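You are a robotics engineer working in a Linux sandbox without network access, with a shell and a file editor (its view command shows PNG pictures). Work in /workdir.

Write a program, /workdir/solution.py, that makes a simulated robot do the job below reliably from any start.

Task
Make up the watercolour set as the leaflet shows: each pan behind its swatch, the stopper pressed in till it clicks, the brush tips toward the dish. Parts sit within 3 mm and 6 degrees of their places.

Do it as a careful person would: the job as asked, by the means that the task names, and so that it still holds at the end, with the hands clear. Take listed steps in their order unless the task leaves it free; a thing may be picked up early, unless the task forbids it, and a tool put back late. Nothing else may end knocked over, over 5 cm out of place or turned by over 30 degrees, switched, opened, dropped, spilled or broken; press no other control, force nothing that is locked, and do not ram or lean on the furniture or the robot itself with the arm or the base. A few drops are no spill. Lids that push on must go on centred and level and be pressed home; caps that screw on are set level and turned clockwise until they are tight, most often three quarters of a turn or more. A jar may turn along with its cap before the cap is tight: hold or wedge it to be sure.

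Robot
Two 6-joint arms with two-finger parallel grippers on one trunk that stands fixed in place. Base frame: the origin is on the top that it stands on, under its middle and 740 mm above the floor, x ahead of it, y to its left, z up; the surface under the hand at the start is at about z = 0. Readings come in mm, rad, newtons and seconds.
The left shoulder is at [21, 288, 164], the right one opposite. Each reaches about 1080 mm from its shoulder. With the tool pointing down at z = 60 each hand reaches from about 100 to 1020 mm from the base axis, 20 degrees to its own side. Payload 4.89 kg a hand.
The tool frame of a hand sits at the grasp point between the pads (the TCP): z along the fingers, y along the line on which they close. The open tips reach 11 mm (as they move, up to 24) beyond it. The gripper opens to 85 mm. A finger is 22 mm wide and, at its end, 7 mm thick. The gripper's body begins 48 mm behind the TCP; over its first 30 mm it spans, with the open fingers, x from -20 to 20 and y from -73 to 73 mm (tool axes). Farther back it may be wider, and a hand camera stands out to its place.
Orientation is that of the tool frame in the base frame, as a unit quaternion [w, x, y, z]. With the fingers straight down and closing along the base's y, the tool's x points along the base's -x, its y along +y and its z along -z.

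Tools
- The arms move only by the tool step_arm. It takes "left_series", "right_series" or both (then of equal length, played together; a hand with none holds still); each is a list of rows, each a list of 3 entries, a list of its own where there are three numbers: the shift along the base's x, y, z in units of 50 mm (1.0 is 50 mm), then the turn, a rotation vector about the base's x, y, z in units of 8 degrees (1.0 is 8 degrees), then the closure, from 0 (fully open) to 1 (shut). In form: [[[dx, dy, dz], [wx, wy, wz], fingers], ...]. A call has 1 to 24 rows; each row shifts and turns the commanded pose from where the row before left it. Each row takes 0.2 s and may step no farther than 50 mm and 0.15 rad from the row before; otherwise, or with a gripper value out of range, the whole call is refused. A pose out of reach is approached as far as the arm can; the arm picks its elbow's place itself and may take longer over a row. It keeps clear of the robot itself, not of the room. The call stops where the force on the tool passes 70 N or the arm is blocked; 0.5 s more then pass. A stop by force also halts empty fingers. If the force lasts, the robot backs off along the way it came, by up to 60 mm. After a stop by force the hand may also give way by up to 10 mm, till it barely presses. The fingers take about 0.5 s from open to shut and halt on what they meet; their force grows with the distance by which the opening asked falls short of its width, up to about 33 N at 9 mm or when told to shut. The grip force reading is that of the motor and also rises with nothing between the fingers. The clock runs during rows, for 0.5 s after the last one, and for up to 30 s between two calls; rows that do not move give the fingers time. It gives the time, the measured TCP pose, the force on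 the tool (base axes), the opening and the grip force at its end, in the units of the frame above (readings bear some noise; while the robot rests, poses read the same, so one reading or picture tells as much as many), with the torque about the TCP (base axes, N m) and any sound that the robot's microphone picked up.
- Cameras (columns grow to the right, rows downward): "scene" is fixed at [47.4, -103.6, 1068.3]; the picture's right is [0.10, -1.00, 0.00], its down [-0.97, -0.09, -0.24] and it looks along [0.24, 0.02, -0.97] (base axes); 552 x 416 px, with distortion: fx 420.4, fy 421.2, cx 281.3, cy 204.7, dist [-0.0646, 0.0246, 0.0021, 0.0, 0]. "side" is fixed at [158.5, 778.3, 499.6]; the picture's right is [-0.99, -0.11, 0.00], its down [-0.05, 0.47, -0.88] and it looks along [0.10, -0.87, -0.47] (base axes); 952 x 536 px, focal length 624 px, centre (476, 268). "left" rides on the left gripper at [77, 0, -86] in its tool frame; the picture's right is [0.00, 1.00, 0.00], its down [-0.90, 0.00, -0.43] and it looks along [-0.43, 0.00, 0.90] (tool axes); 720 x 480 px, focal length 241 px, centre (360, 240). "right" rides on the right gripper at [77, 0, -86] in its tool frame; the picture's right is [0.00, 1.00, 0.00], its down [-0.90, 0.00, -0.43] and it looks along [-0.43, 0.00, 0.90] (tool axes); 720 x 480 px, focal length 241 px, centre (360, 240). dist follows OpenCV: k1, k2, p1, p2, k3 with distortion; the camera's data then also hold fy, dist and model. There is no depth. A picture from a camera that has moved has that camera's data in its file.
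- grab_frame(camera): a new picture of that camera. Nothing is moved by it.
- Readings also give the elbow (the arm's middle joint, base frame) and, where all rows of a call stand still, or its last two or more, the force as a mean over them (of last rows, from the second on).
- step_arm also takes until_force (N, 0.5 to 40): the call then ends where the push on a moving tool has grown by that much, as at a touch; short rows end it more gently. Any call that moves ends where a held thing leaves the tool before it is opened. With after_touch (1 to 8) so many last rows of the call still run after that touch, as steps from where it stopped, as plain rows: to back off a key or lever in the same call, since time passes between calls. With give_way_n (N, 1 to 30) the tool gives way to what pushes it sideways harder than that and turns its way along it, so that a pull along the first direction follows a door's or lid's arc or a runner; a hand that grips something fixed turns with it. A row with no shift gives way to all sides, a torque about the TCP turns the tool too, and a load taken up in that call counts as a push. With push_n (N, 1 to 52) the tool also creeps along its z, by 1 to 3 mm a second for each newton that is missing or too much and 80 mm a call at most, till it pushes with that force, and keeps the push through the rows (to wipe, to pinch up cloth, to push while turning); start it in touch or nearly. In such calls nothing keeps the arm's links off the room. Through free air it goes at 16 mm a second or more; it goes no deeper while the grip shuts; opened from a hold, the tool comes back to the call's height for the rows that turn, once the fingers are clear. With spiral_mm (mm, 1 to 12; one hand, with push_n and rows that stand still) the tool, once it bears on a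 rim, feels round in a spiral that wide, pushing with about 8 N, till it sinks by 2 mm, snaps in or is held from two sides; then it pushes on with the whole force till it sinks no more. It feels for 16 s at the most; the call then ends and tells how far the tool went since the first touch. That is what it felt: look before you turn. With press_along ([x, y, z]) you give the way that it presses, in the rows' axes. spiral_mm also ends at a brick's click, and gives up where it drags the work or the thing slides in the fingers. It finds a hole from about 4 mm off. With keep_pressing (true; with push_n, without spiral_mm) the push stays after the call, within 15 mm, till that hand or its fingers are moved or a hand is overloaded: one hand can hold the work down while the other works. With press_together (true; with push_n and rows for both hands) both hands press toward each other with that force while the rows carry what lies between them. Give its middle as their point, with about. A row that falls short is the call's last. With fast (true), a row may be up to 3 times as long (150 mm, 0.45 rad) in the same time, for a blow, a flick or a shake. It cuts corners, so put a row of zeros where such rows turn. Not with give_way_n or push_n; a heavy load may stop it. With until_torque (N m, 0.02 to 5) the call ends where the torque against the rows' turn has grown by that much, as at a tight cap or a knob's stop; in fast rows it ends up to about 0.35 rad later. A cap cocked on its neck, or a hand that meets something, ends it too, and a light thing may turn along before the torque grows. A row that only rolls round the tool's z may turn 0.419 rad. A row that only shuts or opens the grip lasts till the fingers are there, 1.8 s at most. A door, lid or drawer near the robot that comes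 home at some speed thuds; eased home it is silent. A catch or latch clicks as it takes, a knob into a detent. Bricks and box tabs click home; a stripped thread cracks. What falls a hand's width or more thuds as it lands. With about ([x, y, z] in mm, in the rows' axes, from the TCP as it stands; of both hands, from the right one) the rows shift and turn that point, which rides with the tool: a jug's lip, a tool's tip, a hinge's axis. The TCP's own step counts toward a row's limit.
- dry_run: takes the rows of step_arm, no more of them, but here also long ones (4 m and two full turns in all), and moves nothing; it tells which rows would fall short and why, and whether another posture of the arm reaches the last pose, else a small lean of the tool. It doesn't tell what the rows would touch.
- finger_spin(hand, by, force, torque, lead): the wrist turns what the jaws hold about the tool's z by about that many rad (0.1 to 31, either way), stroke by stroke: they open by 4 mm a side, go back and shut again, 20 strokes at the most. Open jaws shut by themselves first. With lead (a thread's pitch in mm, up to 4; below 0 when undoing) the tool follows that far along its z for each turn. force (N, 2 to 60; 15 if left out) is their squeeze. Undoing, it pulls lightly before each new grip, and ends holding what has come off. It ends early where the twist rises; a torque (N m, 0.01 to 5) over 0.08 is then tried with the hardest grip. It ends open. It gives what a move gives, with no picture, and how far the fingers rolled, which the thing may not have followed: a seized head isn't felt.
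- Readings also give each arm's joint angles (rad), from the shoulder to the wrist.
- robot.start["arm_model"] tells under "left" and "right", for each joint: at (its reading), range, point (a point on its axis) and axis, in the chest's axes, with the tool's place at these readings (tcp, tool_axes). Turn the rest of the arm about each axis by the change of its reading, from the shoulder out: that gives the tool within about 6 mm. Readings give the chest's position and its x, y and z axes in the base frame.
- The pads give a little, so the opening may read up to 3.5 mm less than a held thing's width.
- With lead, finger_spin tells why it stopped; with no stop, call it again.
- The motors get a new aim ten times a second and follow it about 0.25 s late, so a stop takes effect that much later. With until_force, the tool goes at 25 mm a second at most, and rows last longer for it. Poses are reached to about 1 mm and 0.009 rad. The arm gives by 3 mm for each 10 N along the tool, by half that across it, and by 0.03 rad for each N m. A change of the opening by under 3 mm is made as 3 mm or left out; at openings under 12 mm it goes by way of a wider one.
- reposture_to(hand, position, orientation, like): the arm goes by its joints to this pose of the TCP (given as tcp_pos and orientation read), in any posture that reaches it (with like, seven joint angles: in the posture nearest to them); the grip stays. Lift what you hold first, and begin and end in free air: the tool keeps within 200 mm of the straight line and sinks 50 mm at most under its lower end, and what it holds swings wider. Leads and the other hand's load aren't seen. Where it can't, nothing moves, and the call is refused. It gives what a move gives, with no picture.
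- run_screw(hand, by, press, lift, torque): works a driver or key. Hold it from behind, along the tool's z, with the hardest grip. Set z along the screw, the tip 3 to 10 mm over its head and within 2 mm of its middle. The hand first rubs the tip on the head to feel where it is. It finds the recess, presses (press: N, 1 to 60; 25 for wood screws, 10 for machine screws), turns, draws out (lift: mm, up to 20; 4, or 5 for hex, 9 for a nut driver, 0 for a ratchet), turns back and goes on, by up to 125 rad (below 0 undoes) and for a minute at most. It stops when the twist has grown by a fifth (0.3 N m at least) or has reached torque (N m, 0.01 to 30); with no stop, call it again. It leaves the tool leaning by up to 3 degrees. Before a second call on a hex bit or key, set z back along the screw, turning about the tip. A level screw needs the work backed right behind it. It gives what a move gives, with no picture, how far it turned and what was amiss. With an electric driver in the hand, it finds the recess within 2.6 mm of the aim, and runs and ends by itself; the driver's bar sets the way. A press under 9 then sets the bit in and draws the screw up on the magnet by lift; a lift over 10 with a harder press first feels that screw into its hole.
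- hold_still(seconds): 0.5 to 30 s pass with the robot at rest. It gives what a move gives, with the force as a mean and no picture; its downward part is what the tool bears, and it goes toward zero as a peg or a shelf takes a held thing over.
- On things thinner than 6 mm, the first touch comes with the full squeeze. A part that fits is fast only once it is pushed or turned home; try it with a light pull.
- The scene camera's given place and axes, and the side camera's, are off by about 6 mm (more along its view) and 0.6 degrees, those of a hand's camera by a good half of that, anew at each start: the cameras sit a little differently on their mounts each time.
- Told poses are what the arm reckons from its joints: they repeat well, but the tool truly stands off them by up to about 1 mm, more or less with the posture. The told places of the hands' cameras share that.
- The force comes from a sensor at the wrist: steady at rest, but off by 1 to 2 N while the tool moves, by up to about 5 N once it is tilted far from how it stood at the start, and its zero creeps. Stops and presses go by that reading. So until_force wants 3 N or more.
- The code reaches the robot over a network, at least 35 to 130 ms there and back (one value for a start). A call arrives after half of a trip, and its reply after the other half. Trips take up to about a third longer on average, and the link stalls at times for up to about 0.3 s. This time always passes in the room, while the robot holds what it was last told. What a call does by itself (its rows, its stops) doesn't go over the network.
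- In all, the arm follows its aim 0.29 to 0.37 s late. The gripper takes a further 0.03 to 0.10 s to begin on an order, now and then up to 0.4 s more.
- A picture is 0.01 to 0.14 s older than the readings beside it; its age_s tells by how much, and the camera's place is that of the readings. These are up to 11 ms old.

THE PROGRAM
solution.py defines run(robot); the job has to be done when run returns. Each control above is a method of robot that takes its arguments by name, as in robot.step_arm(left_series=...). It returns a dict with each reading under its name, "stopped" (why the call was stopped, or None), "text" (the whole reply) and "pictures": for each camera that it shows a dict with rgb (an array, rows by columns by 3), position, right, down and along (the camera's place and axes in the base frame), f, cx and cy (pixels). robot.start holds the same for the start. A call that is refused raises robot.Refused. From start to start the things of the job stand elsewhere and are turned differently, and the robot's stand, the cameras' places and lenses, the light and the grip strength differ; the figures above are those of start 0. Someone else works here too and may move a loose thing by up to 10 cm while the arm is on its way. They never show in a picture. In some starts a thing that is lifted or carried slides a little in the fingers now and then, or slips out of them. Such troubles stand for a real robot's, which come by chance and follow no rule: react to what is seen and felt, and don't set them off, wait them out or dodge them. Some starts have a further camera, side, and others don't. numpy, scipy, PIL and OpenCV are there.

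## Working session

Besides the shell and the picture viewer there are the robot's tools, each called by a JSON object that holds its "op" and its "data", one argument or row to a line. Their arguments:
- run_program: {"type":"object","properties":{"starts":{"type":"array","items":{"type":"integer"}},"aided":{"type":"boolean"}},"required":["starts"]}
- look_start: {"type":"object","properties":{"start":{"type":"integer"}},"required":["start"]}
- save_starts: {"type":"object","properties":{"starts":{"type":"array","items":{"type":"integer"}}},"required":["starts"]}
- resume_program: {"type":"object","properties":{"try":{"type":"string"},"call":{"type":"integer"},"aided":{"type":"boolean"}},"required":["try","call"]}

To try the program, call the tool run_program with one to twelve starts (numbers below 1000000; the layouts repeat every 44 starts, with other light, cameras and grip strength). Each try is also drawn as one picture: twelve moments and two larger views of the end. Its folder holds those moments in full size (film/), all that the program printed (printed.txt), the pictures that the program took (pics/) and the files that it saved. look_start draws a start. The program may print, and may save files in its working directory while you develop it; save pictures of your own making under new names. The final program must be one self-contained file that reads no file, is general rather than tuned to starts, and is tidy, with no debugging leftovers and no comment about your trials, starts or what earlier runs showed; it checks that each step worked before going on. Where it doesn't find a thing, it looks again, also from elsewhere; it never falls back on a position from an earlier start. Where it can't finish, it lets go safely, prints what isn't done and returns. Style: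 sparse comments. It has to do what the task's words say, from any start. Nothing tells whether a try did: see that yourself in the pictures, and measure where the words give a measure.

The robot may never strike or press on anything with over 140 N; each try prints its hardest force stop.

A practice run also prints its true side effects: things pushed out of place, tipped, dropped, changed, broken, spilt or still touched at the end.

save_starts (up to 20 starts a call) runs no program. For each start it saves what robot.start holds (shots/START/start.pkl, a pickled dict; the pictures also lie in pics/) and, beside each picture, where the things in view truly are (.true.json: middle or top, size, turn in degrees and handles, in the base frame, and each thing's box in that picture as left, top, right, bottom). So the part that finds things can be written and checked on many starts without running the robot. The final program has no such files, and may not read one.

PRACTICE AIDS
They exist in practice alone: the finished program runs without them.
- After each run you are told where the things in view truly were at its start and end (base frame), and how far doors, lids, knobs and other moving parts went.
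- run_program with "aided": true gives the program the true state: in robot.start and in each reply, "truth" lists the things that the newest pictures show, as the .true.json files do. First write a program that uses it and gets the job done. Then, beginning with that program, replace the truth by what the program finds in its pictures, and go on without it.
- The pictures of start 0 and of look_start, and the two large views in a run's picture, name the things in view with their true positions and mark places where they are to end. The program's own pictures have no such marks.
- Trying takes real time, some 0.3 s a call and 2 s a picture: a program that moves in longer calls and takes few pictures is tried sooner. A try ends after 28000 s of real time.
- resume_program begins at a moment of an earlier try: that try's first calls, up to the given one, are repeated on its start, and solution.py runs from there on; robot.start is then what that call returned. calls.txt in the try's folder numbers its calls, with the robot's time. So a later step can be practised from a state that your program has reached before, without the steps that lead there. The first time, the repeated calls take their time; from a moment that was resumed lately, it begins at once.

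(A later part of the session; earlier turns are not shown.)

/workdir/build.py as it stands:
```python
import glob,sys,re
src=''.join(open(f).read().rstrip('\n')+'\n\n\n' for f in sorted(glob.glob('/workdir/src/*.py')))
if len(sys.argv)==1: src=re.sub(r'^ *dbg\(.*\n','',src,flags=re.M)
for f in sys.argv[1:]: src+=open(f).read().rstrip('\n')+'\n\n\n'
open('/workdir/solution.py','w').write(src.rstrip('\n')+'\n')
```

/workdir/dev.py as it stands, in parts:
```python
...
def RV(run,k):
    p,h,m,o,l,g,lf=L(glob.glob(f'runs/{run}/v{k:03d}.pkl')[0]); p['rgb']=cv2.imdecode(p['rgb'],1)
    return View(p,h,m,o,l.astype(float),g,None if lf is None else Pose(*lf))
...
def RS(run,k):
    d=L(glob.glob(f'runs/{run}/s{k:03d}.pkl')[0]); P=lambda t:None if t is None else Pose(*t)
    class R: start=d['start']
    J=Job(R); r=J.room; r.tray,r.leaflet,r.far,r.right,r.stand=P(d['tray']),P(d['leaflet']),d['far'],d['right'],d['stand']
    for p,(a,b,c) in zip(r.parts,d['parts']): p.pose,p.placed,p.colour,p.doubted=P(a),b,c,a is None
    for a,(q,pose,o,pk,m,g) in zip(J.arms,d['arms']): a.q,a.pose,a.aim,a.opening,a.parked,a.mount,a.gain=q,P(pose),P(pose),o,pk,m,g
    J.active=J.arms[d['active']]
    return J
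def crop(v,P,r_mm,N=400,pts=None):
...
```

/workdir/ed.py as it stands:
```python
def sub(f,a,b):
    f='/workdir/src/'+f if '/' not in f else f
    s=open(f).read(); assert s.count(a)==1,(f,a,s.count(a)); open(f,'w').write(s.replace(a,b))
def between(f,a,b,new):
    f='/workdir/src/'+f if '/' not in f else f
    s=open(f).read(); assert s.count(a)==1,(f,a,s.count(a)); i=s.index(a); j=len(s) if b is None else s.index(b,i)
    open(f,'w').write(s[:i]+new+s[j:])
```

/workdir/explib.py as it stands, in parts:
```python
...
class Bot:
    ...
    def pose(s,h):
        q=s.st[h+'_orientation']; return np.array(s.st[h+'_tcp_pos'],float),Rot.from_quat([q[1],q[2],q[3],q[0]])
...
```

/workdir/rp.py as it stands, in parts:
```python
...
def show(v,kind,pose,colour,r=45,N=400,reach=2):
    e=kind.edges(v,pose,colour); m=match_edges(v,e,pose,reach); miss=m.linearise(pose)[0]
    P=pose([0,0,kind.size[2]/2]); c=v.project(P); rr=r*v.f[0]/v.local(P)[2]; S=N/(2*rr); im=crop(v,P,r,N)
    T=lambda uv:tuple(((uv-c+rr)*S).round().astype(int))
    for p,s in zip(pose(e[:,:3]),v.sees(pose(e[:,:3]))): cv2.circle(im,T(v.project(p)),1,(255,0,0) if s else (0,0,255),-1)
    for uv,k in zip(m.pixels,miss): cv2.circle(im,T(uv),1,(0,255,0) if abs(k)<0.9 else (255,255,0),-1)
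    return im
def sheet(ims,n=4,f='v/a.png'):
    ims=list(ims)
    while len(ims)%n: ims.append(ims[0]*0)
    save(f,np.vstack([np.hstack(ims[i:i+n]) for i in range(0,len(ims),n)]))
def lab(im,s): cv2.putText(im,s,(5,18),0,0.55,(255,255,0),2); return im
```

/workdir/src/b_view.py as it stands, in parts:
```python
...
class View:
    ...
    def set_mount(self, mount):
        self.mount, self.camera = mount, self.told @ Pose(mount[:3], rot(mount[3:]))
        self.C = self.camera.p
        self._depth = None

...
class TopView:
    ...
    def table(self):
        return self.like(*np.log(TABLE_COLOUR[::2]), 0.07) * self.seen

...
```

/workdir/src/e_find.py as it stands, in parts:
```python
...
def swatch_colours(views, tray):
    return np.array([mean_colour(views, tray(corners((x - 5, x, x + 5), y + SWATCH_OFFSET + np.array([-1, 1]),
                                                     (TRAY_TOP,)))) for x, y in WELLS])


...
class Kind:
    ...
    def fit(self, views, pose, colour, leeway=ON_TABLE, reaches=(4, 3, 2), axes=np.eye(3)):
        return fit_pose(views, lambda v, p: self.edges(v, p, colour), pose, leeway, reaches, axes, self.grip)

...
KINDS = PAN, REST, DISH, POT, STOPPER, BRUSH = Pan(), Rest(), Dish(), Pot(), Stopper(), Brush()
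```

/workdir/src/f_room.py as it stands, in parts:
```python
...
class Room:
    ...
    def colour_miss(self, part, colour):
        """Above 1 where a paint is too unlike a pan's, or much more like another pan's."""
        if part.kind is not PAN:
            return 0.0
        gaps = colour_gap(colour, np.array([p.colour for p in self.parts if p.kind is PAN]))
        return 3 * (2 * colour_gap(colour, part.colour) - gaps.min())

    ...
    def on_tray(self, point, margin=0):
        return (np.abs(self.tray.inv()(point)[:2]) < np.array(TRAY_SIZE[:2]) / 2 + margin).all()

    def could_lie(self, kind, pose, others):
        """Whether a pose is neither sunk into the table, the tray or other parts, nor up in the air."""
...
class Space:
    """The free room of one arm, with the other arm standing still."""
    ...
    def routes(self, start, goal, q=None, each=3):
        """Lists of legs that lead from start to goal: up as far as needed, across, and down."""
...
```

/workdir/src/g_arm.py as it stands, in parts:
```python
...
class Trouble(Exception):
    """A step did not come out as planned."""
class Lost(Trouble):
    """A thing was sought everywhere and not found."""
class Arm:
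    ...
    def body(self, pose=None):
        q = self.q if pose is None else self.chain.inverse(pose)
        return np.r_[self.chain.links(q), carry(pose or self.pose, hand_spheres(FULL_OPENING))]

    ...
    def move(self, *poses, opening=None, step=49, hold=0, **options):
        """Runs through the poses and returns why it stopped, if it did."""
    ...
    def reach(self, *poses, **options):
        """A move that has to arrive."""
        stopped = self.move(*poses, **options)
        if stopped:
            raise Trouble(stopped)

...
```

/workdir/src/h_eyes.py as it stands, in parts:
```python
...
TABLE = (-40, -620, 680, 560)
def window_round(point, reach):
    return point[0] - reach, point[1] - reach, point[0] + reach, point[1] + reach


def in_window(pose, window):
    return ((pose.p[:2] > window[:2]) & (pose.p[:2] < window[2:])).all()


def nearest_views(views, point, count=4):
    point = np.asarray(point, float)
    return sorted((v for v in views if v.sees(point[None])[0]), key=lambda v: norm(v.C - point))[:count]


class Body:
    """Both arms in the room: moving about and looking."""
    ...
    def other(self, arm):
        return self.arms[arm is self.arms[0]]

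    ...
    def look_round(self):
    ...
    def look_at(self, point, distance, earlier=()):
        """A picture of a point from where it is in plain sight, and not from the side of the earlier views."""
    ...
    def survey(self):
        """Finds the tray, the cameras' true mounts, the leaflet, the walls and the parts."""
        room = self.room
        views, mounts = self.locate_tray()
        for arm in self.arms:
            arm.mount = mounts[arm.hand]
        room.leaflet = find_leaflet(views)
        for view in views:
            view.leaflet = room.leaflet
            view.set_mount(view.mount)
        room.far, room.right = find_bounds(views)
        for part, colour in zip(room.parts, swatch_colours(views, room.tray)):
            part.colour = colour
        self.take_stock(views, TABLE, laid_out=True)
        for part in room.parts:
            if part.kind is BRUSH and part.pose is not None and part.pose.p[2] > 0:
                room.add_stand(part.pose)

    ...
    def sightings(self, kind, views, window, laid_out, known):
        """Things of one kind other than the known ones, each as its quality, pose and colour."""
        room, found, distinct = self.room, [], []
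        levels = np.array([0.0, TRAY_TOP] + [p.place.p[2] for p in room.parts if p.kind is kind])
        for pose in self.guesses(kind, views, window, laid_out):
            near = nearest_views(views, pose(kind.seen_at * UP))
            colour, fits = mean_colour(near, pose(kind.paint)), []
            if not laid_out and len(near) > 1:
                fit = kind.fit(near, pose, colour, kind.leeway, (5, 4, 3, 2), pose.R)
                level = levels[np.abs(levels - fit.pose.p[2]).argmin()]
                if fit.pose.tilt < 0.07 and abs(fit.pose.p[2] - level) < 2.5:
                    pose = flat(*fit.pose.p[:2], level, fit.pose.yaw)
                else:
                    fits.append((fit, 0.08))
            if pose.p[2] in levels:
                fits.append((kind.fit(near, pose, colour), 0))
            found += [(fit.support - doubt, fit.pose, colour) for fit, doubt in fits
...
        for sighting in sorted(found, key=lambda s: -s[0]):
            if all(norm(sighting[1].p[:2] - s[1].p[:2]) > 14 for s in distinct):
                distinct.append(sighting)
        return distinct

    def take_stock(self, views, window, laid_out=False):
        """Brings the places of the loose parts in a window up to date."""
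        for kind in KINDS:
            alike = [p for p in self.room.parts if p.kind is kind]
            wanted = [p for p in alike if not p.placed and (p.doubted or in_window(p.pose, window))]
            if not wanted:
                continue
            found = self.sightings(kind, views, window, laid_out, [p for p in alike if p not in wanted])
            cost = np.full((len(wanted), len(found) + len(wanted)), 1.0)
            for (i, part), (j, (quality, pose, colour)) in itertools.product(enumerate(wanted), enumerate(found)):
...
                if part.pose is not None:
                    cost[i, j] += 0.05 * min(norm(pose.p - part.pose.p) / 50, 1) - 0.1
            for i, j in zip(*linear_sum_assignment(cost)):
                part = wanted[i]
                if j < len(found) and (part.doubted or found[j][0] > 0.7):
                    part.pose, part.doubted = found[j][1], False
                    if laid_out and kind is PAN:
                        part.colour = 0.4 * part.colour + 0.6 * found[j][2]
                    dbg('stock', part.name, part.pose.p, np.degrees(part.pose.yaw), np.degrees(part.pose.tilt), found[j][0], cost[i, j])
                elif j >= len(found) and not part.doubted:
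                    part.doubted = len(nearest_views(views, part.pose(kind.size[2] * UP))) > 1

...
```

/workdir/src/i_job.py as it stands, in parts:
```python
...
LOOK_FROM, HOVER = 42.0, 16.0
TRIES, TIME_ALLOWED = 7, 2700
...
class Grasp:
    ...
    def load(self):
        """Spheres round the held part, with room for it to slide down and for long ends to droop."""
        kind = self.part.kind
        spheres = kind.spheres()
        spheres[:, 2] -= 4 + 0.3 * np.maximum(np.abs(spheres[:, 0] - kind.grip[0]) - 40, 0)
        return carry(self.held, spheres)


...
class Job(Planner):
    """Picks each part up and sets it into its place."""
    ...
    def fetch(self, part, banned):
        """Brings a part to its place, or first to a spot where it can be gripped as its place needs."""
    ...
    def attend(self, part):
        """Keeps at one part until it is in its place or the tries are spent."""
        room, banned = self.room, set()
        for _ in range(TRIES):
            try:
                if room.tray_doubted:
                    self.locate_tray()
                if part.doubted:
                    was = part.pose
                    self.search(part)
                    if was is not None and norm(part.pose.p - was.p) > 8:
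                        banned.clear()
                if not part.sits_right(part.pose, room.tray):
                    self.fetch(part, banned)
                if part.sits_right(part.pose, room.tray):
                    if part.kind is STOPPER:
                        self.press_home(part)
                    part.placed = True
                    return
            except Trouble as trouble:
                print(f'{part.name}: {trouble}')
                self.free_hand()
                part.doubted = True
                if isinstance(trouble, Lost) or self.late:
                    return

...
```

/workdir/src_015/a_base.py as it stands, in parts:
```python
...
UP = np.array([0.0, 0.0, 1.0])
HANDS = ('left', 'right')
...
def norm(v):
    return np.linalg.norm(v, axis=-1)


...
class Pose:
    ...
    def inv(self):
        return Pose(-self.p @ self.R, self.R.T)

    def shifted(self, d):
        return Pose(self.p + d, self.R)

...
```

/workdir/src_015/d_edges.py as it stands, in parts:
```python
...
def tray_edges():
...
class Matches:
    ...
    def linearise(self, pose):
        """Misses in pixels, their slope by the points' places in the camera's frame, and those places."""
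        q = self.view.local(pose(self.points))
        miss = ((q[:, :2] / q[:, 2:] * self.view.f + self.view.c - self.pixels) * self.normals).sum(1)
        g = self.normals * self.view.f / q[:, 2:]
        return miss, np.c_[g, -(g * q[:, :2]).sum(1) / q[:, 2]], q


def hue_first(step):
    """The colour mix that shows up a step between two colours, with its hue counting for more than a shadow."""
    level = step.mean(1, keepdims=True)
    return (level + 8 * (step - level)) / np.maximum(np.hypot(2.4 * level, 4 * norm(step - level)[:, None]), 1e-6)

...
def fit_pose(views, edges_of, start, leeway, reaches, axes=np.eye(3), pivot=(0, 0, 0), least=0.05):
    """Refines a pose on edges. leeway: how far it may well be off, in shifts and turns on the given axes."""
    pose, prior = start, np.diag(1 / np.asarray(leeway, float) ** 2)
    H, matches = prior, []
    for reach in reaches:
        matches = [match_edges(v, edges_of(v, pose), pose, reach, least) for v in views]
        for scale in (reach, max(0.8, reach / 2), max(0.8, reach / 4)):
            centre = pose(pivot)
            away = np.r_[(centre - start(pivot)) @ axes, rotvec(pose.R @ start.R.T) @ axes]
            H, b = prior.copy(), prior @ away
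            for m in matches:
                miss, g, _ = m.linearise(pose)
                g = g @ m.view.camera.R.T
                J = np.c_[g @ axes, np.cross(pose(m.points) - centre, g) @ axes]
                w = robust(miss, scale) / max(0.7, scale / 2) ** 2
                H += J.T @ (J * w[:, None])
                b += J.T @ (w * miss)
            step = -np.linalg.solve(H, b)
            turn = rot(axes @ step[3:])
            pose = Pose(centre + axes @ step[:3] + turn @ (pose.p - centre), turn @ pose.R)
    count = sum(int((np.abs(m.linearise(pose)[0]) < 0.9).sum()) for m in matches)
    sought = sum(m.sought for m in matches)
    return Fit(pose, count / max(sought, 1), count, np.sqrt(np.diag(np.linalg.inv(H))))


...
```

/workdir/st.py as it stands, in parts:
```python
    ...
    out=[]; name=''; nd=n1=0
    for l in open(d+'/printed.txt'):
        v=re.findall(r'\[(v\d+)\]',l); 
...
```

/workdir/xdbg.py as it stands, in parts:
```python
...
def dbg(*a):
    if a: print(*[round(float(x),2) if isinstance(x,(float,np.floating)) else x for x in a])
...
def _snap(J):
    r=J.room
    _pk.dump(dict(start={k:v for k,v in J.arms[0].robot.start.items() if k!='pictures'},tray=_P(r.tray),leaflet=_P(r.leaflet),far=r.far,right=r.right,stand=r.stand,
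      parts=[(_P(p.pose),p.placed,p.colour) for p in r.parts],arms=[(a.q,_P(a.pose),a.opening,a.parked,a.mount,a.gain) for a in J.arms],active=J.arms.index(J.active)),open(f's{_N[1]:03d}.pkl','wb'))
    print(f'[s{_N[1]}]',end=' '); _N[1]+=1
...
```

```bash
cd /workdir && grep -H "stock" runs/01[56]_*/printed.txt | sed -E 's/\[[vs][0-9]+\] //g; s/runs\///; s/\/printed.txt//' | awk '{q=$(NF-1); if (q<0.75) print}' | cut -c1-100
```

```text
015_start12:stock red pan [537.02 207.71  -0.  ] 76.89 0.0 0.68 0.6
015_start12:stock pink pan [377.87 343.46  -0.  ] 105.49 0.0 0.67 0.24
015_start16:stock yellow pan [483.2   4.   -0. ] 68.99 0.0 0.61 0.59
015_start16:stock orange pan [237.81 141.11  -0.  ] 93.62 0.0 0.72 0.58
015_start16:stock red pan [500.02  96.25  -0.  ] 68.43 0.0 0.62 0.7
015_start16:stock pink pan [366.48 263.4    0.  ] 111.21 0.0 0.57 0.34
015_start16:stock blue pan [213.19 193.34   0.  ] 52.05 0.0 0.61 0.59
015_start16:stock green pan [439.78  87.21  -0.  ] 84.59 0.0 0.73 0.35
015_start16:stock beige pan [278.78 201.39   0.  ] 92.37 0.0 0.61 0.3
015_start16:stock brown pan [456.43 226.13  -0.  ] 60.42 0.0 0.68 0.55
015_start16:stock black pan [295.57 137.96  -0.  ] 80.84 0.0 0.67 0.5
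015_start18:stock front brush [ 491.26 -197.39   31.33] -90.0 1.83 0.53 0.15
015_start3:stock yellow pan [485.91 102.33  -0.  ] 49.83 0.0 0.74 0.25
015_start6:stock stopper [ 228.65 -256.54    0.  ] -0.12 0.0 0.74 0.13
015_start8:stock dish [ 238.6  -290.65    0.  ] 0.02 0.0 0.71 0.14
015_start8:stock pot [ 304.7  -368.71    0.  ] 2.17 0.0 0.62 0.19
016_start17:stock grey pan [ 388.28 -129.39   17.3 ] 92.68 19.75 0.48 0.45
016_start17:stock grey pan [381.52 -98.15  28.31] 0.99 4.61 0.53 0.76
016_start17:stock grey pan [390.77 -95.57  17.19] -2.54 5.95 0.53 0.52
016_start17:stock grey pan [379.8  -93.73  30.24] 0.22 5.04 0.46 0.78
016_start17:stock grey pan [389.26 -99.4   18.  ] 94.38 0.0 0.48 0.6
016_start21:stock right rest [177.7   91.63   0.  ] 0.95 0.0 0.7 0.15
016_start23:stock red pan [473.72 267.66   0.  ] 91.52 0.0 0.73 0.6
016_start31:stock right rest [177.8  -32.21   0.  ] 18.15 0.0 0.64 0.18
```

```bash
cd /workdir && cat > u25.py <<'E'
from rp import *
run=sys.argv[1]
J=RS(run,0); V=[RV(run,k) for k in range(12)]
for v in V: v.leaflet=J.room.leaflet; v.set_mount(J.arms[HANDS.index(v.hand)].mount)
print([a.mount*[1,1,1,57,57,57] for a in J.arms])
print([round(fit_pose([v],lambda v,p:tray_edges(),J.room.tray,np.full(6,1e-4),(3,)).support,2) for v in V])
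ims=[]
for i in (0,3,5,8):
    p=J.room.parts[i]; near=nearest_views(V,p.pose(15*UP))
    print(p.name,[(V.index(v),round(PAN.fit([v],p.pose,p.colour).support,2),(PAN.fit([v],p.pose,p.colour).pose.p-p.pose.p)[:2]) for v in near])
    if i in (3,5): ims+=[show(v,PAN,p.pose,p.colour,30,200) for v in near]
sheet(ims,8)
E
python u25.py 015_start16 | sed 's/array//g'
```

```text
[([ 1.11, -0.82, -0.38,  0.13, -0.05,  0.04]), ([ 1.75, -0.07,  1.32,  0.41, -0.06,  0.24])]
[0.92, 0.92, 0.94, 0.89, 0.99, 0.89, 0.93, 0.99, 0.99, 0.97, 0.98, 1.0]
yellow pan [(5, 0.74, ([-0.23, -0.37])), (11, 0.94, ([-0.17,  0.29])), (8, 0.5, ([0.96, 0.26])), (2, 0.5, ([ 1.46, -0.22]))]
pink pan [(1, 0.74, ([0.55, 0.4 ])), (0, 0.98, ([-0.15,  0.63])), (2, 0.78, ([ 0.98, -0.3 ])), (3, 0.92, ([-0.3 , -0.38]))]
blue pan [(0, 1.0, ([0.02, 0.5 ])), (3, 1.0, ([-0.2 , -0.43])), (4, 0.68, ([ 0.31, -0.59])), (9, 1.0, ([-0.39,  0.37]))]
beige pan [(1, 1.0, ([-0.08,  0.35])), (0, 0.82, ([-0.32,  0.47])), (2, 1.0, ([ 0.13, -0.42])), (3, 0.6, ([-0.51, -0.38]))]
```

View /workdir/v/a.png

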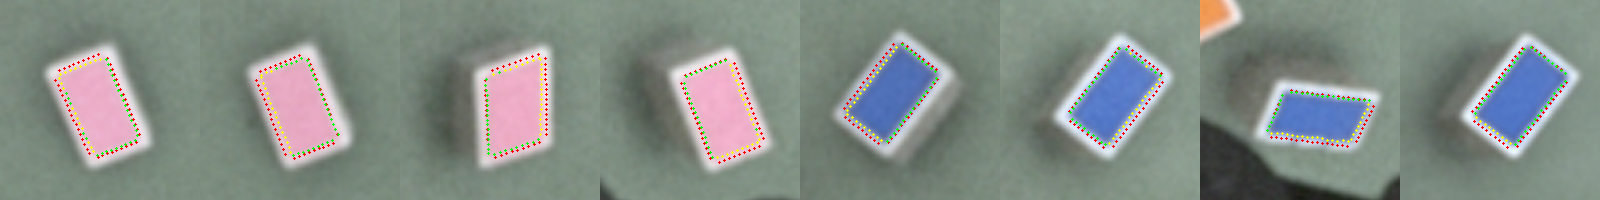

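```bash
cd /workdir && python - <<'E'
from ed import *
sub('d_edges.py',"    count = sum(int((np.abs(m.linearise(pose)[0]) < 0.9).sum()) for m in matches)\n",
"    count = sum(m.agreeing(pose) for m in matches)\n")
sub('d_edges.py',"""        return miss, np.c_[g, -(g * q[:, :2]).sum(1) / q[:, 2]], q
""","""        return miss, np.c_[g, -(g * q[:, :2]).sum(1) / q[:, 2]], q

    def agreeing(self, pose):
        \"\"\"How many points lie on their edges, allowing for the glare that widens bright things.\"\"\"
        miss = self.linearise(pose)[0]
        return max(int((np.abs(miss - glare) < 0.9).sum()) for glare in (-0.4, 0, 0.4))
""")
sub('h_eyes.py',"""            found += [(fit.support - doubt, fit.pose, colour) for fit, doubt in fits
                      if fit.support - doubt > 0.6 and fit.count > 20 and room.could_lie(kind, fit.pose, known)]
""","""            least = 0.66 if room.on_tray(pose.p) else 0.5
            found += [(fit.support - doubt, fit.pose, colour) for fit, doubt in fits
                      if fit.support - doubt > least and fit.count > 20 and room.could_lie(kind, fit.pose, known)]
""")
sub('i_job.py',"""        room, banned = self.room, set()
        for _ in range(TRIES):
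""","""        room, banned, fetched = self.room, set(), 0
        for _ in range(TRIES):
""")
sub('i_job.py',"""                    self.fetch(part, banned)
                if part""","""                    if fetched == 3:
                        return
                    self.fetch(part, banned)
                    fetched += 1
                if part""")
E
cat > u26.py <<'E'
from rp import *
for run in sys.argv[1:]:
    J=RS(run,0); V=[RV(run,k) for k in range(12)]
    for v in V: v.leaflet=J.room.leaflet; v.set_mount(J.arms[HANDS.index(v.hand)].mount)
    for p,c in zip(J.room.parts,swatch_colours(V,J.room.tray)): p.colour=c
    for p in J.room.parts: p.pose=None; p.doubted=True
    out=[]; dbg=lambda *a:out.append((a[1],a[-2],a[-1]))
    J.take_stock(V,TABLE,True)
    print(run,[p.name for p in J.room.parts if p.pose is None],min(out,key=lambda o:o[1])[:2],max(out,key=lambda o:o[2])[::2])
E
python u26.py 015_start16 016_start17 015_start8 015_start12 016_start27 016_start29 016_start31 | sed 's/np.float64//g'
cat > u27.py <<'E'
from rp import *
run='016_start17'; J=RS(run,24); part=J.room.parts[10]
for ks in ((99,100,101),(103,104),(106,107),(109,110)):
    V=[RV(run,k) for k in ks]
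    for kind in KINDS:
        S=J.sightings(kind,V,window_round([385,-100],150),False,[p for p in J.room.parts if p.kind is kind and p.placed])
        print(ks,type(kind).__name__,[(round(q,2),p.p.round()) for q,p,c in S])
E
python u27.py | grep -v "\[\]$" | sed 's/array//g'
```

```text
stock yellow pan [483.17   4.02  -0.  ] 68.99 0.0 0.84 0.24
stock orange pan [237.8 141.1  -0. ] 93.61 0.0 0.82 0.25
stock red pan [500.02  96.24  -0.  ] 68.41 0.0 0.92 0.27
stock pink pan [366.47 263.39   0.  ] 111.19 0.0 0.95 0.14
stock purple pan [352.3   85.98  -0.  ] 24.63 0.0 1.0 0.11
stock blue pan [213.19 193.34   0.  ] 52.02 0.0 0.94 0.2
stock teal pan [338.52 197.05  -0.  ] 106.79 0.0 0.89 0.18
stock green pan [439.78  87.21  -0.  ] 84.58 0.0 0.99 0.13
stock beige pan [278.78 201.39   0.  ] 92.35 0.0 0.88 0.14
stock brown pan [456.43 226.13  -0.  ] 60.43 0.0 0.89 0.27
stock grey pan [147.7  -12.35  -0.  ] 5.63 0.0 1.0 0.11
stock black pan [295.57 137.97  -0.  ] 80.39 0.0 0.91 0.21
stock left rest [ 323.66 -308.05    0.  ] 112.46 0.0 1.0 0.0
stock right rest [ 159.68 -284.26    0.  ] 67.92 0.0 1.0 0.0
stock dish [ 238.23 -372.46    0.  ] -1.67 0.0 0.97 0.02
stock pot [197.93 -93.39   0.  ] 0.21 0.0 0.97 0.02
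stock stopper [ 326.8 -454.7   -0. ] 3.28 0.0 1.0 0.0
stock back brush [ 443.47 -351.88   18.  ] -90.03 0.0 0.9 0.05
stock front brush [ 487.58 -352.41   18.  ] -90.05 0.0 0.88 0.06
(103, 104) Rest [(0.57, ([ 533., -111.,   -0.]))]
(106, 107) Pan [(0.67, ([390., -50.,  18.]))]
(106, 107) Rest [(0.6, ([ 534., -120.,    0.]))]
(109, 110) Rest [(0.54, ([ 534., -106.,   -0.]))]Traceback (most recent call last):
  File "/workdir/u26.py", line 9, in <module>
    print(run,[p.name for p in J.room.parts if p.pose is None],min(out,key=lambda o:o[1])[:2],max(out,key=lambda o:o[2])[::2])
                                                               ~~~^^^^^^^^^^^^^^^^^^^^^^^
ValueError: min() iterable argument is empty
```

```bash
cd /workdir && python - <<'E'
from ed import *
between('h_eyes.py',"    def take_stock(self",None,'''    def take_stock(self, views, window, least=0.75, laid_out=False):
        """Brings the places of the loose parts in a window up to date, from sightings of some least quality."""
        for kind in KINDS:
            alike = [p for p in self.room.parts if p.kind is kind]
            wanted = [p for p in alike if not p.placed and (p.doubted or in_window(p.pose, window))]
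            if not wanted:
                continue
            found = self.sightings(kind, views, window, laid_out, [p for p in alike if p not in wanted])
            found = [sighting for sighting in found if sighting[0] > least]
            cost = np.full((len(wanted), len(found) + len(wanted)), 1.0)
            for (i, part), (j, (quality, pose, colour)) in itertools.product(enumerate(wanted), enumerate(found)):
                cost[i, j] = 0.5 * (1 - quality) + self.room.colour_miss(part, colour)
                if part.pose is not None:
                    cost[i, j] += 0.05 * min(norm(pose.p - part.pose.p) / 50, 1) - 0.1
            for i, j in zip(*linear_sum_assignment(cost)):
                part = wanted[i]
                if j < len(found):
                    part.pose, part.doubted = found[j][1], False
                    if laid_out and kind is PAN:
                        part.colour = 0.4 * part.colour + 0.6 * found[j][2]
                    dbg('stock', part.name, part.pose.p, np.degrees(part.pose.yaw), np.degrees(part.pose.tilt), found[j][0], cost[i, j])
                elif not part.doubted:
                    part.doubted = len(nearest_views(views, part.pose(kind.size[2] * UP))) > 1

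    def search(self, part):
        """Looks for a part round the place where it was last, then all over the table."""
        views = []
        if part.pose is not None:
            point = np.r_[part.pose.p[:2], 10]
            for distance in (220, 220, 290):
                views += self.look_at(point, distance, views)
                if len(views) > 1:
                    self.take_stock(views, window_round(point, 150))
                    if not part.doubted:
                        return
        views += self.look_round()
        self.take_stock(views, TABLE)
        for x, y in itertools.product((370, 220, 520, 70), (-420, -250, -85, 85, 250, 420)):
            if not part.doubted:
                return
            point = np.array([x, y, 10.0])
            more = self.look_at(point, 240)
            views += more
            if more:
                self.take_stock(nearest_views(views, point, 3), window_round(point, 130))
        if part.doubted:
            self.take_stock(views, TABLE, 0.55)
        if part.doubted:
            raise Lost(f'the {part.name} was not found')
''')
sub('h_eyes.py',"self.take_stock(views, TABLE, laid_out=True)","self.take_stock(views, TABLE, 0.5, laid_out=True)")
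E
cat > xdrop.py <<'E'
_carry=Job.carry_over
_dropped=set(); _rng=[]
def _carry2(self,grasp):
    arm,part=grasp.arm,grasp.part
    if not _rng: _rng.append(np.random.default_rng(int(abs(self.room.parts[0].pose.p[0])*1000)))
    rng=_rng[0]; first=part not in _dropped; _dropped.add(part)
    if not first or rng.random()>(0.3 if part.kind is PAN else 0.55): return _carry(self,grasp)
    hover=(grasp.goal@grasp.held.inv()).shifted(HOVER*UP)
    space=Space(self.room,arm,self.other(arm).body(),arm.opening,[part],grasp.load())
    legs=next(filter(arm.can_follow,space.routes(arm.pose,hover,arm.q)))
    poses=[p for leg in legs for p in leg]; k=int(rng.integers(1,len(poses)))
    arm.reach(*poses[:k],step=36)
    arm.move(poses[k],opening=grasp.width+5,step=36,hold=2); arm.move(opening=0,hold=3)
    print('DROP',part.name,(arm.pose@grasp.held).p,'on tray' if self.room.on_tray(arm.pose.p) else '')
    raise Trouble('test drop')
Job.carry_over=_carry2
_search=Body.search
def _search2(self,part):
    _snap(self); lr=self.look_round
    def stop(): raise Lost('near search failed')
    self.look_round=stop
    try: _search(self,part)
    finally: del self.look_round
Body.search=_search2
E
python build.py xdbg.py xdrop.py
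```

```text
(no output)
```

{"op": "run_program", "data": {
  "starts": [44,46,48,51,53,55]
}}

```text
start 44: the program ran to its end; ended at 973 s after 703 calls; force stops 0; side effects: none; picture: runs/017_start44/film.png
truly, at the start (base frame, mm): yellow paint pan middle [303.0, 108.0, 8.0], turned -90.0 degrees; orange paint pan middle [125.0, 102.0, 8.0], turned -122.0 degrees; red paint pan middle [378.0, 218.0, 8.0], turned -89.0 degrees; pink paint pan middle [309.0, 328.0, 8.0], turned -88.0 degrees; purple paint pan middle [343.0, 125.0, 8.0], turned -180.0 degrees; blue paint pan middle [359.0, 334.0, 8.0], turned -121.0 degrees; teal paint pan middle [243.0, 168.0, 8.0], turned -89.0 degrees; green paint pan middle [371.0, 169.0, 8.0], turned -94.0 degrees; beige paint pan middle [178.0, 176.0, 8.0], turned -57.0 degrees; brown paint pan middle [246.0, 262.0, 8.0], turned -127.0 degrees; grey paint pan middle [110.0, 35.0, 8.0], turned -86.0 degrees; black paint pan middle [226.0, 114.0, 8.0], turned -68.0 degrees; mixing dish middle [236.0, -353.0, 9.0], turned -178.0 degrees; water pot middle [250.0, -463.0, 21.0], turned 8.0 degrees; brush rest middle [260.0, -232.0, 12.0], turned -28.0 degrees; small cane brush middle [393.0, -302.0, 24.0], turned -90.0 degrees
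truly, at the end (base frame, mm): yellow paint pan middle [369.0, 58.0, 20.0], turned -90.0 degrees; orange paint pan middle [369.0, 31.0, 20.0], turned -90.0 degrees; red paint pan middle [369.0, 4.0, 20.0], turned 90.0 degrees; pink paint pan middle [369.0, -23.0, 20.0], turned -90.0 degrees; purple paint pan middle [369.0, -50.0, 20.0], turned 91.0 degrees; blue paint pan middle [442.0, 19.0, 8.0], turned -168.0 degrees; teal paint pan middle [317.0, 58.0, 20.0], turned 90.0 degrees; green paint pan middle [317.0, 31.0, 20.0], turned 90.0 degrees; beige paint pan middle [317.0, 4.0, 20.0], turned 91.0 degrees; brown paint pan middle [317.0, -23.0, 20.0], turned -90.0 degrees; grey paint pan middle [317.0, -50.0, 20.0], turned -90.0 degrees; black paint pan middle [317.0, -77.0, 20.0], turned -90.0 degrees; mixing dish middle [266.0, -139.0, 21.0], turned 150.0 degrees; water pot middle [353.0, -137.0, 33.0], turned -41.0 degrees; brush rest middle [252.0, 38.0, 24.0], turned 90.0 degrees; small cane brush middle [323.0, -128.0, 27.0], turned -111.0 degrees
                                                                                                                                                                                                                                                                                                                                                                                                                                                                                                                                                                                                                                                                                                                                                                                                                                                                                                                                                                                                                                                                                                                                                                                                                                                                                                                                                                          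                                                                                                                                                                                                                                                                                                                                                                                                                                                                                                                                                                                                                                                                                                                                                                                                                                                                                                                                                                                                                                                                                                                                                                                                                     
end

start 46: the program ran to its end; ended at 1004 s after 849 calls; force stops 0; side effects: none; picture: runs/017_start46/film.png
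truly, at the start (base frame, mm): yellow paint pan middle [367.0, 169.0, 8.0], turned 144.0 degrees; orange paint pan middle [224.0, 261.0, 8.0], turned -84.0 degrees; red paint pan middle [454.0, 290.0, 8.0], turned -61.0 degrees; pink paint pan middle [359.0, 360.0, 8.0], turned 35.0 degrees; purple paint pan middle [447.0, 183.0, 8.0], turned -80.0 degrees; blue paint pan middle [275.0, 330.0, 8.0], turned -134.0 degrees; teal paint pan middle [388.0, 285.0, 8.0], turned -86.0 degrees; green paint pan middle [433.0, 236.0, 8.0], turned -97.0 degrees; beige paint pan middle [210.0, 166.0, 8.0], turned -129.0 degrees; brown paint pan middle [516.0, 353.0, 8.0], turned -112.0 degrees; grey paint pan middle [294.0, 210.0, 8.0], turned -64.0 degrees; black paint pan middle [323.0, 264.0, 8.0], turned -154.0 degrees; mixing dish middle [205.0, -269.0, 9.0], turned -87.0 degrees; water pot middle [187.0, -21.0, 21.0], turned -104.0 degrees; brush rest middle [160.0, -102.0, 12.0], turned -80.0 degrees; small cane brush middle [443.0, -252.0, 24.0], turned -90.0 degrees
truly, at the end (base frame, mm): yellow paint pan middle [419.0, 109.0, 20.0], turned -90.0 degrees; orange paint pan middle [420.0, 82.0, 20.0], turned -90.0 degrees; red paint pan middle [419.0, 55.0, 20.0], turned 90.0 degrees; pink paint pan middle [507.0, 103.0, 8.0], turned 92.0 degrees; purple paint pan middle [499.0, 138.0, 16.0], turned -104.0 degrees; blue paint pan middle [420.0, -26.0, 20.0], turned -90.0 degrees; teal paint pan middle [368.0, 109.0, 20.0], turned 90.0 degrees; green paint pan middle [367.0, 82.0, 20.0], turned 90.0 degrees; beige paint pan middle [367.0, 55.0, 20.0], turned -90.0 degrees; brown paint pan middle [367.0, 28.0, 20.0], turned -90.0 degrees; grey paint pan middle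 [367.0, 1.0, 20.0], turned -90.0 degrees; black paint pan middle [368.0, -26.0, 20.0], turned 90.0 degrees; mixing dish middle [316.0, -87.0, 21.0], turned 118.0 degrees; water pot middle [404.0, -86.0, 33.0], turned 133.0 degrees; brush rest middle [302.0, 89.0, 24.0], turned -90.0 degrees; small cane brush middle [317.0, 14.0, 35.0], turned -90.0 degrees
                                                                                                                                                                                                                                                                                                                                                                                                                                                                                                                                                                                                                                                                                                                                                                                                                                                                                                                                                                                                                                                                                                                                                                                                                                                                                                                                                                                                                                                                                                                                                                                                                                                                                                                                                                                                                                                                                                                                                                                                                                                                                                                        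                                                                                                                                                                                                                                                                                                                                                                                                                                                                       
end

start 48: the program ran to its end; ended at 1183 s after 819 calls; force stops 0; side effects: none; picture: runs/017_start48/film.png
truly, at the start (base frame, mm): yellow paint pan middle [352.0, 158.0, 8.0], turned -101.0 degrees; orange paint pan middle [185.0, 212.0, 8.0], turned -107.0 degrees; red paint pan middle [454.0, 285.0, 8.0], turned -108.0 degrees; pink paint pan middle [302.0, 238.0, 8.0], turned -112.0 degrees; purple paint pan middle [430.0, 190.0, 8.0], turned -91.0 degrees; blue paint pan middle [327.0, 371.0, 8.0], turned -59.0 degrees; teal paint pan middle [384.0, 289.0, 8.0], turned -90.0 degrees; green paint pan middle [487.0, 237.0, 8.0], turned -109.0 degrees; beige paint pan middle [233.0, 310.0, 8.0], turned -120.0 degrees; brown paint pan middle [393.0, 382.0, 8.0], turned -61.0 degrees; grey paint pan middle [274.0, 193.0, 8.0], turned -78.0 degrees; black paint pan middle [367.0, 219.0, 8.0], turned -104.0 degrees; mixing dish middle [210.0, -251.0, 9.0], turned -54.0 degrees; water pot middle [193.0, 41.0, 21.0], turned 160.0 degrees; brush rest middle [487.0, -128.0, 12.0], turned 25.0 degrees; small cane brush middle [443.0, -252.0, 24.0], turned -90.0 degrees
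truly, at the end (base frame, mm): yellow paint pan middle [418.0, 108.0, 20.0], turned -90.0 degrees; orange paint pan middle [419.0, 80.0, 20.0], turned 90.0 degrees; red paint pan middle [419.0, 54.0, 20.0], turned -91.0 degrees; pink paint pan middle [419.0, 26.0, 20.0], turned -90.0 degrees; purple paint pan middle [418.0, -1.0, 20.0], turned -90.0 degrees; blue paint pan middle [418.0, -27.0, 20.0], turned -90.0 degrees; teal paint pan middle [367.0, 108.0, 20.0], turned -90.0 degrees; green paint pan middle [367.0, 80.0, 20.0], turned -90.0 degrees; beige paint pan middle [366.0, 54.0, 20.0], turned -90.0 degrees; brown paint pan middle [177.0, 59.0, 8.0], turned -115.0 degrees; grey paint pan middle [339.0, 122.0, 26.0], turned 130.0 degrees; black paint pan middle [367.0, -27.0, 20.0], turned 90.0 degrees; mixing dish middle [314.0, -88.0, 21.0], turned 154.0 degrees; water pot middle [206.0, -15.0, 20.0], turned 90.0 degrees; brush rest middle [302.0, 87.0, 24.0], turned -90.0 degrees; small cane brush middle [443.0, -252.0, 24.0], turned -90.0 degrees
                                                                                                                                                                                                                                                                                                                                                                                                                                                                                                                                                                                                                                                                                                                                                                                                                                                                                                                                                                                                                                                                                                                                                                                                                                                                                                                                                                        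                                                                                                                                                                                                                                                                                                                                                                                                                                                                                                                                                                                                                                                                                                                                                                                                                                                                                                                                                                                                                                                                                                                                                                                                                       
end

start 51: the program ran to its end; ended at 719 s after 583 calls; force stops 0; side effects: none; picture: runs/017_start51/film.png
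truly, at the start (base frame, mm): yellow paint pan middle [339.0, 185.0, 8.0], turned -86.0 degrees; orange paint pan middle [208.0, 96.0, 8.0], turned -117.0 degrees; red paint pan middle [491.0, 280.0, 8.0], turned 66.0 degrees; pink paint pan middle [467.0, 225.0, 8.0], turned -81.0 degrees; purple paint pan middle [499.0, 166.0, 8.0], turned -65.0 degrees; blue paint pan middle [234.0, 245.0, 8.0], turned -67.0 degrees; teal paint pan middle [379.0, 283.0, 8.0], turned -114.0 degrees; green paint pan middle [403.0, 215.0, 8.0], turned 46.0 degrees; beige paint pan middle [296.0, 253.0, 8.0], turned -98.0 degrees; brown paint pan middle [318.0, 323.0, 8.0], turned -35.0 degrees; grey paint pan middle [267.0, 166.0, 8.0], turned -132.0 degrees; black paint pan middle [353.0, 231.0, 8.0], turned -97.0 degrees; mixing dish middle [175.0, -215.0, 9.0], turned 121.0 degrees; water pot middle [367.0, -215.0, 21.0], turned 155.0 degrees; brush rest middle [475.0, -54.0, 12.0], turned -2.0 degrees; small cane brush middle [443.0, -252.0, 24.0], turned -90.0 degrees
truly, at the end (base frame, mm): yellow paint pan middle [419.0, 107.0, 20.0], turned -90.0 degrees; orange paint pan middle [419.0, 81.0, 20.0], turned 90.0 degrees; red paint pan middle [419.0, 53.0, 20.0], turned -90.0 degrees; pink paint pan middle [419.0, 26.0, 20.0], turned -90.0 degrees; purple paint pan middle [419.0, 0.0, 20.0], turned -90.0 degrees; blue paint pan middle [419.0, -28.0, 20.0], turned -91.0 degrees; teal paint pan middle [367.0, 108.0, 20.0], turned -90.0 degrees; green paint pan middle [367.0, 81.0, 20.0], turned 90.0 degrees; beige paint pan middle [367.0, 54.0, 20.0], turned -90.0 degrees; brown paint pan middle [367.0, 27.0, 20.0], turned -90.0 degrees; grey paint pan middle [367.0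, 0.0, 20.0], turned 89.0 degrees; black paint pan middle [396.0, 174.0, 10.0], turned 49.0 degrees; mixing dish middle [315.0, -88.0, 21.0], turned -27.0 degrees; water pot middle [403.0, -88.0, 33.0], turned -30.0 degrees; brush rest middle [339.0, 80.0, 31.0], turned 0.0 degrees; small cane brush middle [443.0, -252.0, 24.0], turned -90.0 degrees
                                                                                                                                                                                                                                                                                                                                                                                                                                                                                                                                                                                                                                                                                                                                                                                                                                                                                                                                                                                                                                                                                                                                                                                                                                                                                                                                                                                                                                                                                                                                                                                                                                                                                                                                                                                                                                                                                                                                                                                                                                                                                                                                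                                                                                                                                                                                                                                                                                                                                                                                                                                                               
end

start 53: the program ran to its end; ended at 988 s after 720 calls; force stops 0; side effects: none; picture: runs/017_start53/film.png
truly, at the start (base frame, mm): yellow paint pan middle [350.0, 137.0, 8.0], turned -97.0 degrees; orange paint pan middle [202.0, 164.0, 8.0], turned -88.0 degrees; red paint pan middle [418.0, 234.0, 8.0], turned -75.0 degrees; pink paint pan middle [348.0, 324.0, 8.0], turned -85.0 degrees; purple paint pan middle [433.0, 121.0, 8.0], turned 76.0 degrees; blue paint pan middle [230.0, 245.0, 8.0], turned -79.0 degrees; teal paint pan middle [347.0, 270.0, 8.0], turned -115.0 degrees; green paint pan middle [449.0, 172.0, 8.0], turned -128.0 degrees; beige paint pan middle [294.0, 254.0, 8.0], turned -86.0 degrees; brown paint pan middle [470.0, 305.0, 8.0], turned -90.0 degrees; grey paint pan middle [153.0, 59.0, 8.0], turned -94.0 degrees; black paint pan middle [299.0, 213.0, 8.0], turned -76.0 degrees; mixing dish middle [243.0, -327.0, 9.0], turned 175.0 degrees; water pot middle [189.0, -403.0, 21.0], turned 40.0 degrees; brush rest middle [196.0, -183.0, 12.0], turned 17.0 degrees; small cane brush middle [443.0, -302.0, 24.0], turned -90.0 degrees
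truly, at the end (base frame, mm): yellow paint pan middle [419.0, 59.0, 20.0], turned -89.0 degrees; orange paint pan middle [419.0, 31.0, 20.0], turned 90.0 degrees; red paint pan middle [419.0, 5.0, 20.0], turned -90.0 degrees; pink paint pan middle [419.0, -22.0, 20.0], turned -90.0 degrees; purple paint pan middle [420.0, -49.0, 20.0], turned 90.0 degrees; blue paint pan middle [419.0, -76.0, 20.0], turned -90.0 degrees; teal paint pan middle [367.0, 58.0, 20.0], turned -90.0 degrees; green paint pan middle [406.0, 123.0, 8.0], turned 74.0 degrees; beige paint pan middle [368.0, 4.0, 20.0], turned 90.0 degrees; brown paint pan middle [368.0, -23.0, 20.0], turned -90.0 degrees; grey paint pan middle [367.0, -49.0, 20.0], turned -90.0 degrees; black paint pan middle [368.0, -76.0, 20.0], turned -89.0 degrees; mixing dish middle [316.0, -138.0, 21.0], turned -180.0 degrees; water pot middle [313.0, -397.0, 20.0], turned 42.0 degrees; brush rest middle [302.0, 38.0, 24.0], turned 90.0 degrees; small cane brush middle [345.0, -48.0, 25.0], turned -91.0 degrees
                                                                                                                                                                                                                                                                                                                                                                                                                                                                                                                                                                                                                                                                                                                                                                                                                                                                                                                                                                                                                                                                                                                                                                                                                                                                                                                                                                          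                                                                                                                                                                                                                                                                                                                                                                                                                                                                                                                                                                                                                                                                                                                                                                                                                                                                                                                                                                                                                                                                                                                                                                                                                     
end

start 55: the program ran to its end; ended at 955 s after 724 calls; force stops 0; side effects: none; picture: runs/017_start55/film.png
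truly, at the start (base frame, mm): yellow paint pan middle [186.0, 168.0, 8.0], turned -89.0 degrees; orange paint pan middle [128.0, 182.0, 8.0], turned -94.0 degrees; red paint pan middle [404.0, 290.0, 8.0], turned -99.0 degrees; pink paint pan middle [289.0, 330.0, 8.0], turned 172.0 degrees; purple paint pan middle [339.0, 161.0, 8.0], turned -71.0 degrees; blue paint pan middle [239.0, 328.0, 8.0], turned -88.0 degrees; teal paint pan middle [229.0, 246.0, 8.0], turned -88.0 degrees; green paint pan middle [378.0, 212.0, 8.0], turned 31.0 degrees; beige paint pan middle [136.0, 237.0, 8.0], turned -84.0 degrees; brown paint pan middle [356.0, 340.0, 8.0], turned -95.0 degrees; grey paint pan middle [161.0, 91.0, 8.0], turned -107.0 degrees; black paint pan middle [246.0, 177.0, 8.0], turned -67.0 degrees; mixing dish middle [151.0, -285.0, 9.0], turned -101.0 degrees; water pot middle [87.0, 31.0, 21.0], turned 87.0 degrees; brush rest middle [178.0, -398.0, 12.0], turned -8.0 degrees; small cane brush middle [393.0, -252.0, 24.0], turned -90.0 degrees
truly, at the end (base frame, mm): yellow paint pan middle [369.0, 109.0, 20.0], turned 90.0 degrees; orange paint pan middle [369.0, 82.0, 20.0], turned 90.0 degrees; red paint pan middle [369.0, 55.0, 20.0], turned -89.0 degrees; pink paint pan middle [369.0, 28.0, 20.0], turned 90.0 degrees; purple paint pan middle [369.0, 1.0, 20.0], turned -90.0 degrees; blue paint pan middle [369.0, -26.0, 20.0], turned 90.0 degrees; teal paint pan middle [317.0, 109.0, 20.0], turned -90.0 degrees; green paint pan middle [314.0, 82.0, 26.0], turned 180.0 degrees; beige paint pan middle [317.0, 55.0, 20.0], turned -91.0 degrees; brown paint pan middle [317.0, 29.0, 20.0], turned -90.0 degrees; grey paint pan middle [317.0, 2.0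, 20.0], turned -90.0 degrees; black paint pan middle [317.0, -26.0, 20.0], turned -90.0 degrees; mixing dish middle [266.0, -87.0, 21.0], turned -178.0 degrees; water pot middle [353.0, -86.0, 33.0], turned 128.0 degrees; brush rest middle [252.0, 89.0, 24.0], turned 90.0 degrees; small cane brush middle [268.0, 36.0, 36.0], turned -90.0 degrees
                                                                                                                                                                                                                                                                                                                                                                                                                                                                                                                                                                                                                                                                                                                                                                                                                                                                                                                                                                                                                                                                                                                                                                                                                                                                                                                                                                                                                                                                                                                                                                                                                                                                                                                                                                                                                                                                                                                                                                                                                                                                                                                                   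                                                                                                                                                                                                                                                                                                                                                                                                                                                            
end
```

```bash
cd /workdir && cat > u28.py <<'E'
import re,sys,glob
for d in sorted(glob.glob(f'runs/{sys.argv[1]}_start*')):
    print('==',d[5:]); cur=None; rec={}
    for l in open(d+'/printed.txt'):
        v=re.findall(r'\[v(\d+)\]',l); s=re.findall(r'\[s(\d+)\]',l)
        if v: lv=v[-1]
        if s: ls=s[-1]
        t=re.sub(r'\[[vs]\d+\] ','',l).strip()
        if m:=re.match(r'DROP (.*?) \[(.*?)\](.*)',t): rec[m[1]]=[f"{[round(float(x)) for x in m[2].split()]}{'T' if m[3].strip() else ''}"]
        for n,r in rec.items():
            if r[-1]=='OK': continue
            if t.startswith(n+':') and 'test drop' not in t: r.append(f'v{lv}s{ls}:'+t[len(n)+2:].replace(f'the {n} ','').replace(f' the {n}','')[:22])
            elif m:=re.match(rf'stock {n} \[(.*?)\] (\S+) (\S+) (\S+)',t): r.append(f"(z{float(m[1].split()[2]):.0f} t{float(m[3]):.0f} q{m[4]})")
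            elif (m:=re.match(rf'seated {n} (\S+)',t)) and float(m[1])>.5: r.append('OK')
    for n,r in rec.items():
        r=[x for i,x in enumerate(r) if not i or x!=r[i-1]]
        print('  ',n,' '.join(r[:7]),'..'+r[-1] if len(r)>7 else '')
E
python u28.py 017 | cut -c1-210
```

```text
== 017_start44
   yellow pan [368, 58, 28]T (z12 t0 q1.0) OK 
   orange pan [369, 31, 51]T (z18 t0 q1.0) OK 
   red pan [382, 204, 50] (z-0 t0 q1.0) OK 
   blue pan [390, -37, 51]T v45s11:near search failed v125s39:near search failed v132s41:near search failed 
   brown pan [317, -24, 50]T (z26 t3 q0.92) OK 
   pot [354, -229, 50] (z0 t0 q0.89) OK 
   dish [254, -300, 50] (z0 t0 q0.97) OK 
   stopper [359, -166, 72]T (z0 t0 q0.96) OK 
   back brush [329, -88, 91]T (z21 t2 q0.79) v114s36:there is no way to gri v117s37:near search failed (z18 t0 q0.76) v128s40:near search failed (z21 t2 q0.8) ..v138s45:near search failed
== 017_start46
   yellow pan [382, 153, 50] (z-0 t0 q1.0) OK 
   orange pan [409, 88, 50]T (z19 t28 q0.92) OK 
   pink pan [442, 84, 50]T v40s10:near search failed v147s41:near search failed v159s47:near search failed 
   purple pan [441, 84, 50]T v45s12:near search failed v150s42:near search failed v162s48:near search failed 
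   pot [402, -88, 29]T (z-0 t0 q0.97) OK 
   dish [222, -249, 50] (z0 t0 q0.88) OK 
   left rest [257, 27, 50] (z-0 t10 q0.84) OK 
   right rest [311, -27, 50]T (z18 t0 q1.0) OK 
   back brush [317, 36, 46]T (z27 t9 q0.75) v114s36:there is no way to gri v117s37:near search failed (z28 t11 q0.82) v152s45:there is no way to gri v155s46:near search failed ..v167s52:near search failed
== 017_start48
   orange pan [370, 95, 50]T (z18 t0 q1.0) OK 
   teal pan [386, 272, 50] (z0 t0 q1.0) OK 
   beige pan [332, 176, 50] (z-0 t0 q1.0) OK 
   brown pan [366, 27, 50]T v66s16:near search failed (z25 t28 q0.9) (z25 t28 q0.92) (z25 t28 q0.9) v128s70:is not where it was v131s71:near search failed ..v165s114:near search failed
   grey pan [355, 45, 50]T v71s18:near search failed v134s72:near search failed v168s115:near search failed 
   black pan [385, 53, 62]T (z27 t1 q0.92) OK 
   pot [295, -32, 50]T v84s23:near search failed v137s73:near search failed v171s116:near search failed 
== 017_start51
   yellow pan [351, 147, 49] (z-0 t0 q1.0) OK 
   red pan [465, 150, 50] (z-0 t0 q1.0) OK 
   brown pan [383, 133, 50] (z0 t0 q1.0) OK 
   black pan [384, 115, 50]T v75s20:near search failed v106s30:near search failed v118s33:near search failed (z25 t16 q0.82) 
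   pot [393, -146, 50] (z-0 t0 q0.95) OK 
   stopper [403, -89, 74]T v92s26:near search failed v109s31:near search failed v121s34:near search failed 
   left rest [324, 75, 50]T v97s28:near search failed (z18 t0 q0.93) v112s32:near search failed v124s35:near search failed 
== 017_start53
   red pan [424, 26, 50]T (z27 t1 q0.92) OK 
   pink pan [400, 253, 50] (z0 t0 q1.0) OK 
   green pan [394, 68, 50]T v52s12:near search failed v123s46:near search failed v142s68:near search failed 
   pot [302, -323, 49] v74s18:near search failed v126s47:near search failed v145s69:near search failed 
   dish [264, -292, 50] (z0 t0 q0.99) OK 
   right rest [398, -127, 51]T (z18 t0 q1.0) OK 
   back brush [316, -15, 66]T (z18 t0 q0.81) v105s29:there is no way to gri (z18 t0 q0.86) v107s32:there is no way to gri (z18 t0 q0.92) v109s35:there is no way to gri ..v159s90:there is no way to gri
== 017_start55
   orange pan [195, 127, 50] (z-0 t0 q1.0) OK 
   green pan [318, 82, 50]T v48s10:near search failed v118s46:near search failed v136s68:near search failed 
   pot [281, -63, 50]T (z18 t0 q0.82) OK 
   dish [202, -224, 49] (z-0 t0 q0.96) OK 
   left rest [262, 56, 50]T (z18 t0 q1.0) OK 
   front brush [396, -133, 85]T (z12 t10 q0.92) v104s30:there is no way to gri (z12 t10 q0.92) v106s33:there is no way to gri (z12 t9 q0.92) v108s36:there is no way to gri ..v150s89:there is no way to gri
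```

```bash
cd /workdir && cat > u29.py <<'E'
from rp import *
C=[('44',(43,44,45),(442,19,8)),('46',(43,44,45),(503,120,8)),('48',(69,70,71),(339,122,26)),('48',(82,83,84),(206,-15,20)),('51',(73,74,75),(396,174,10)),('51',(90,91,92),(403,-89,50)),('51',(95,96,97),(339,80,31)),('53',(50,51,52),(406,123,8)),('53',(72,73,74),(313,-397,20)),('55',(46,47,48),(314,82,26)),('53',(104,105),(345,-48,25)),('44',(113,114),(323,-128,27)),('46',(113,114),(317,14,35)),('55',(103,104),(396,-133,20)),('48',(64,65,66),(366,27,20))]
ims=[]
for s,ks,P in C:
    V=[RV('017_start'+s,k) for k in ks]; P=np.array(P,float); n=nearest_views(V,P) or V
    ims.append(lab(crop(n[0],P,60 if len(ks)==3 else 100,300),s))
sheet(ims,5)
E
python u29.py
```

```text
(no output)
```

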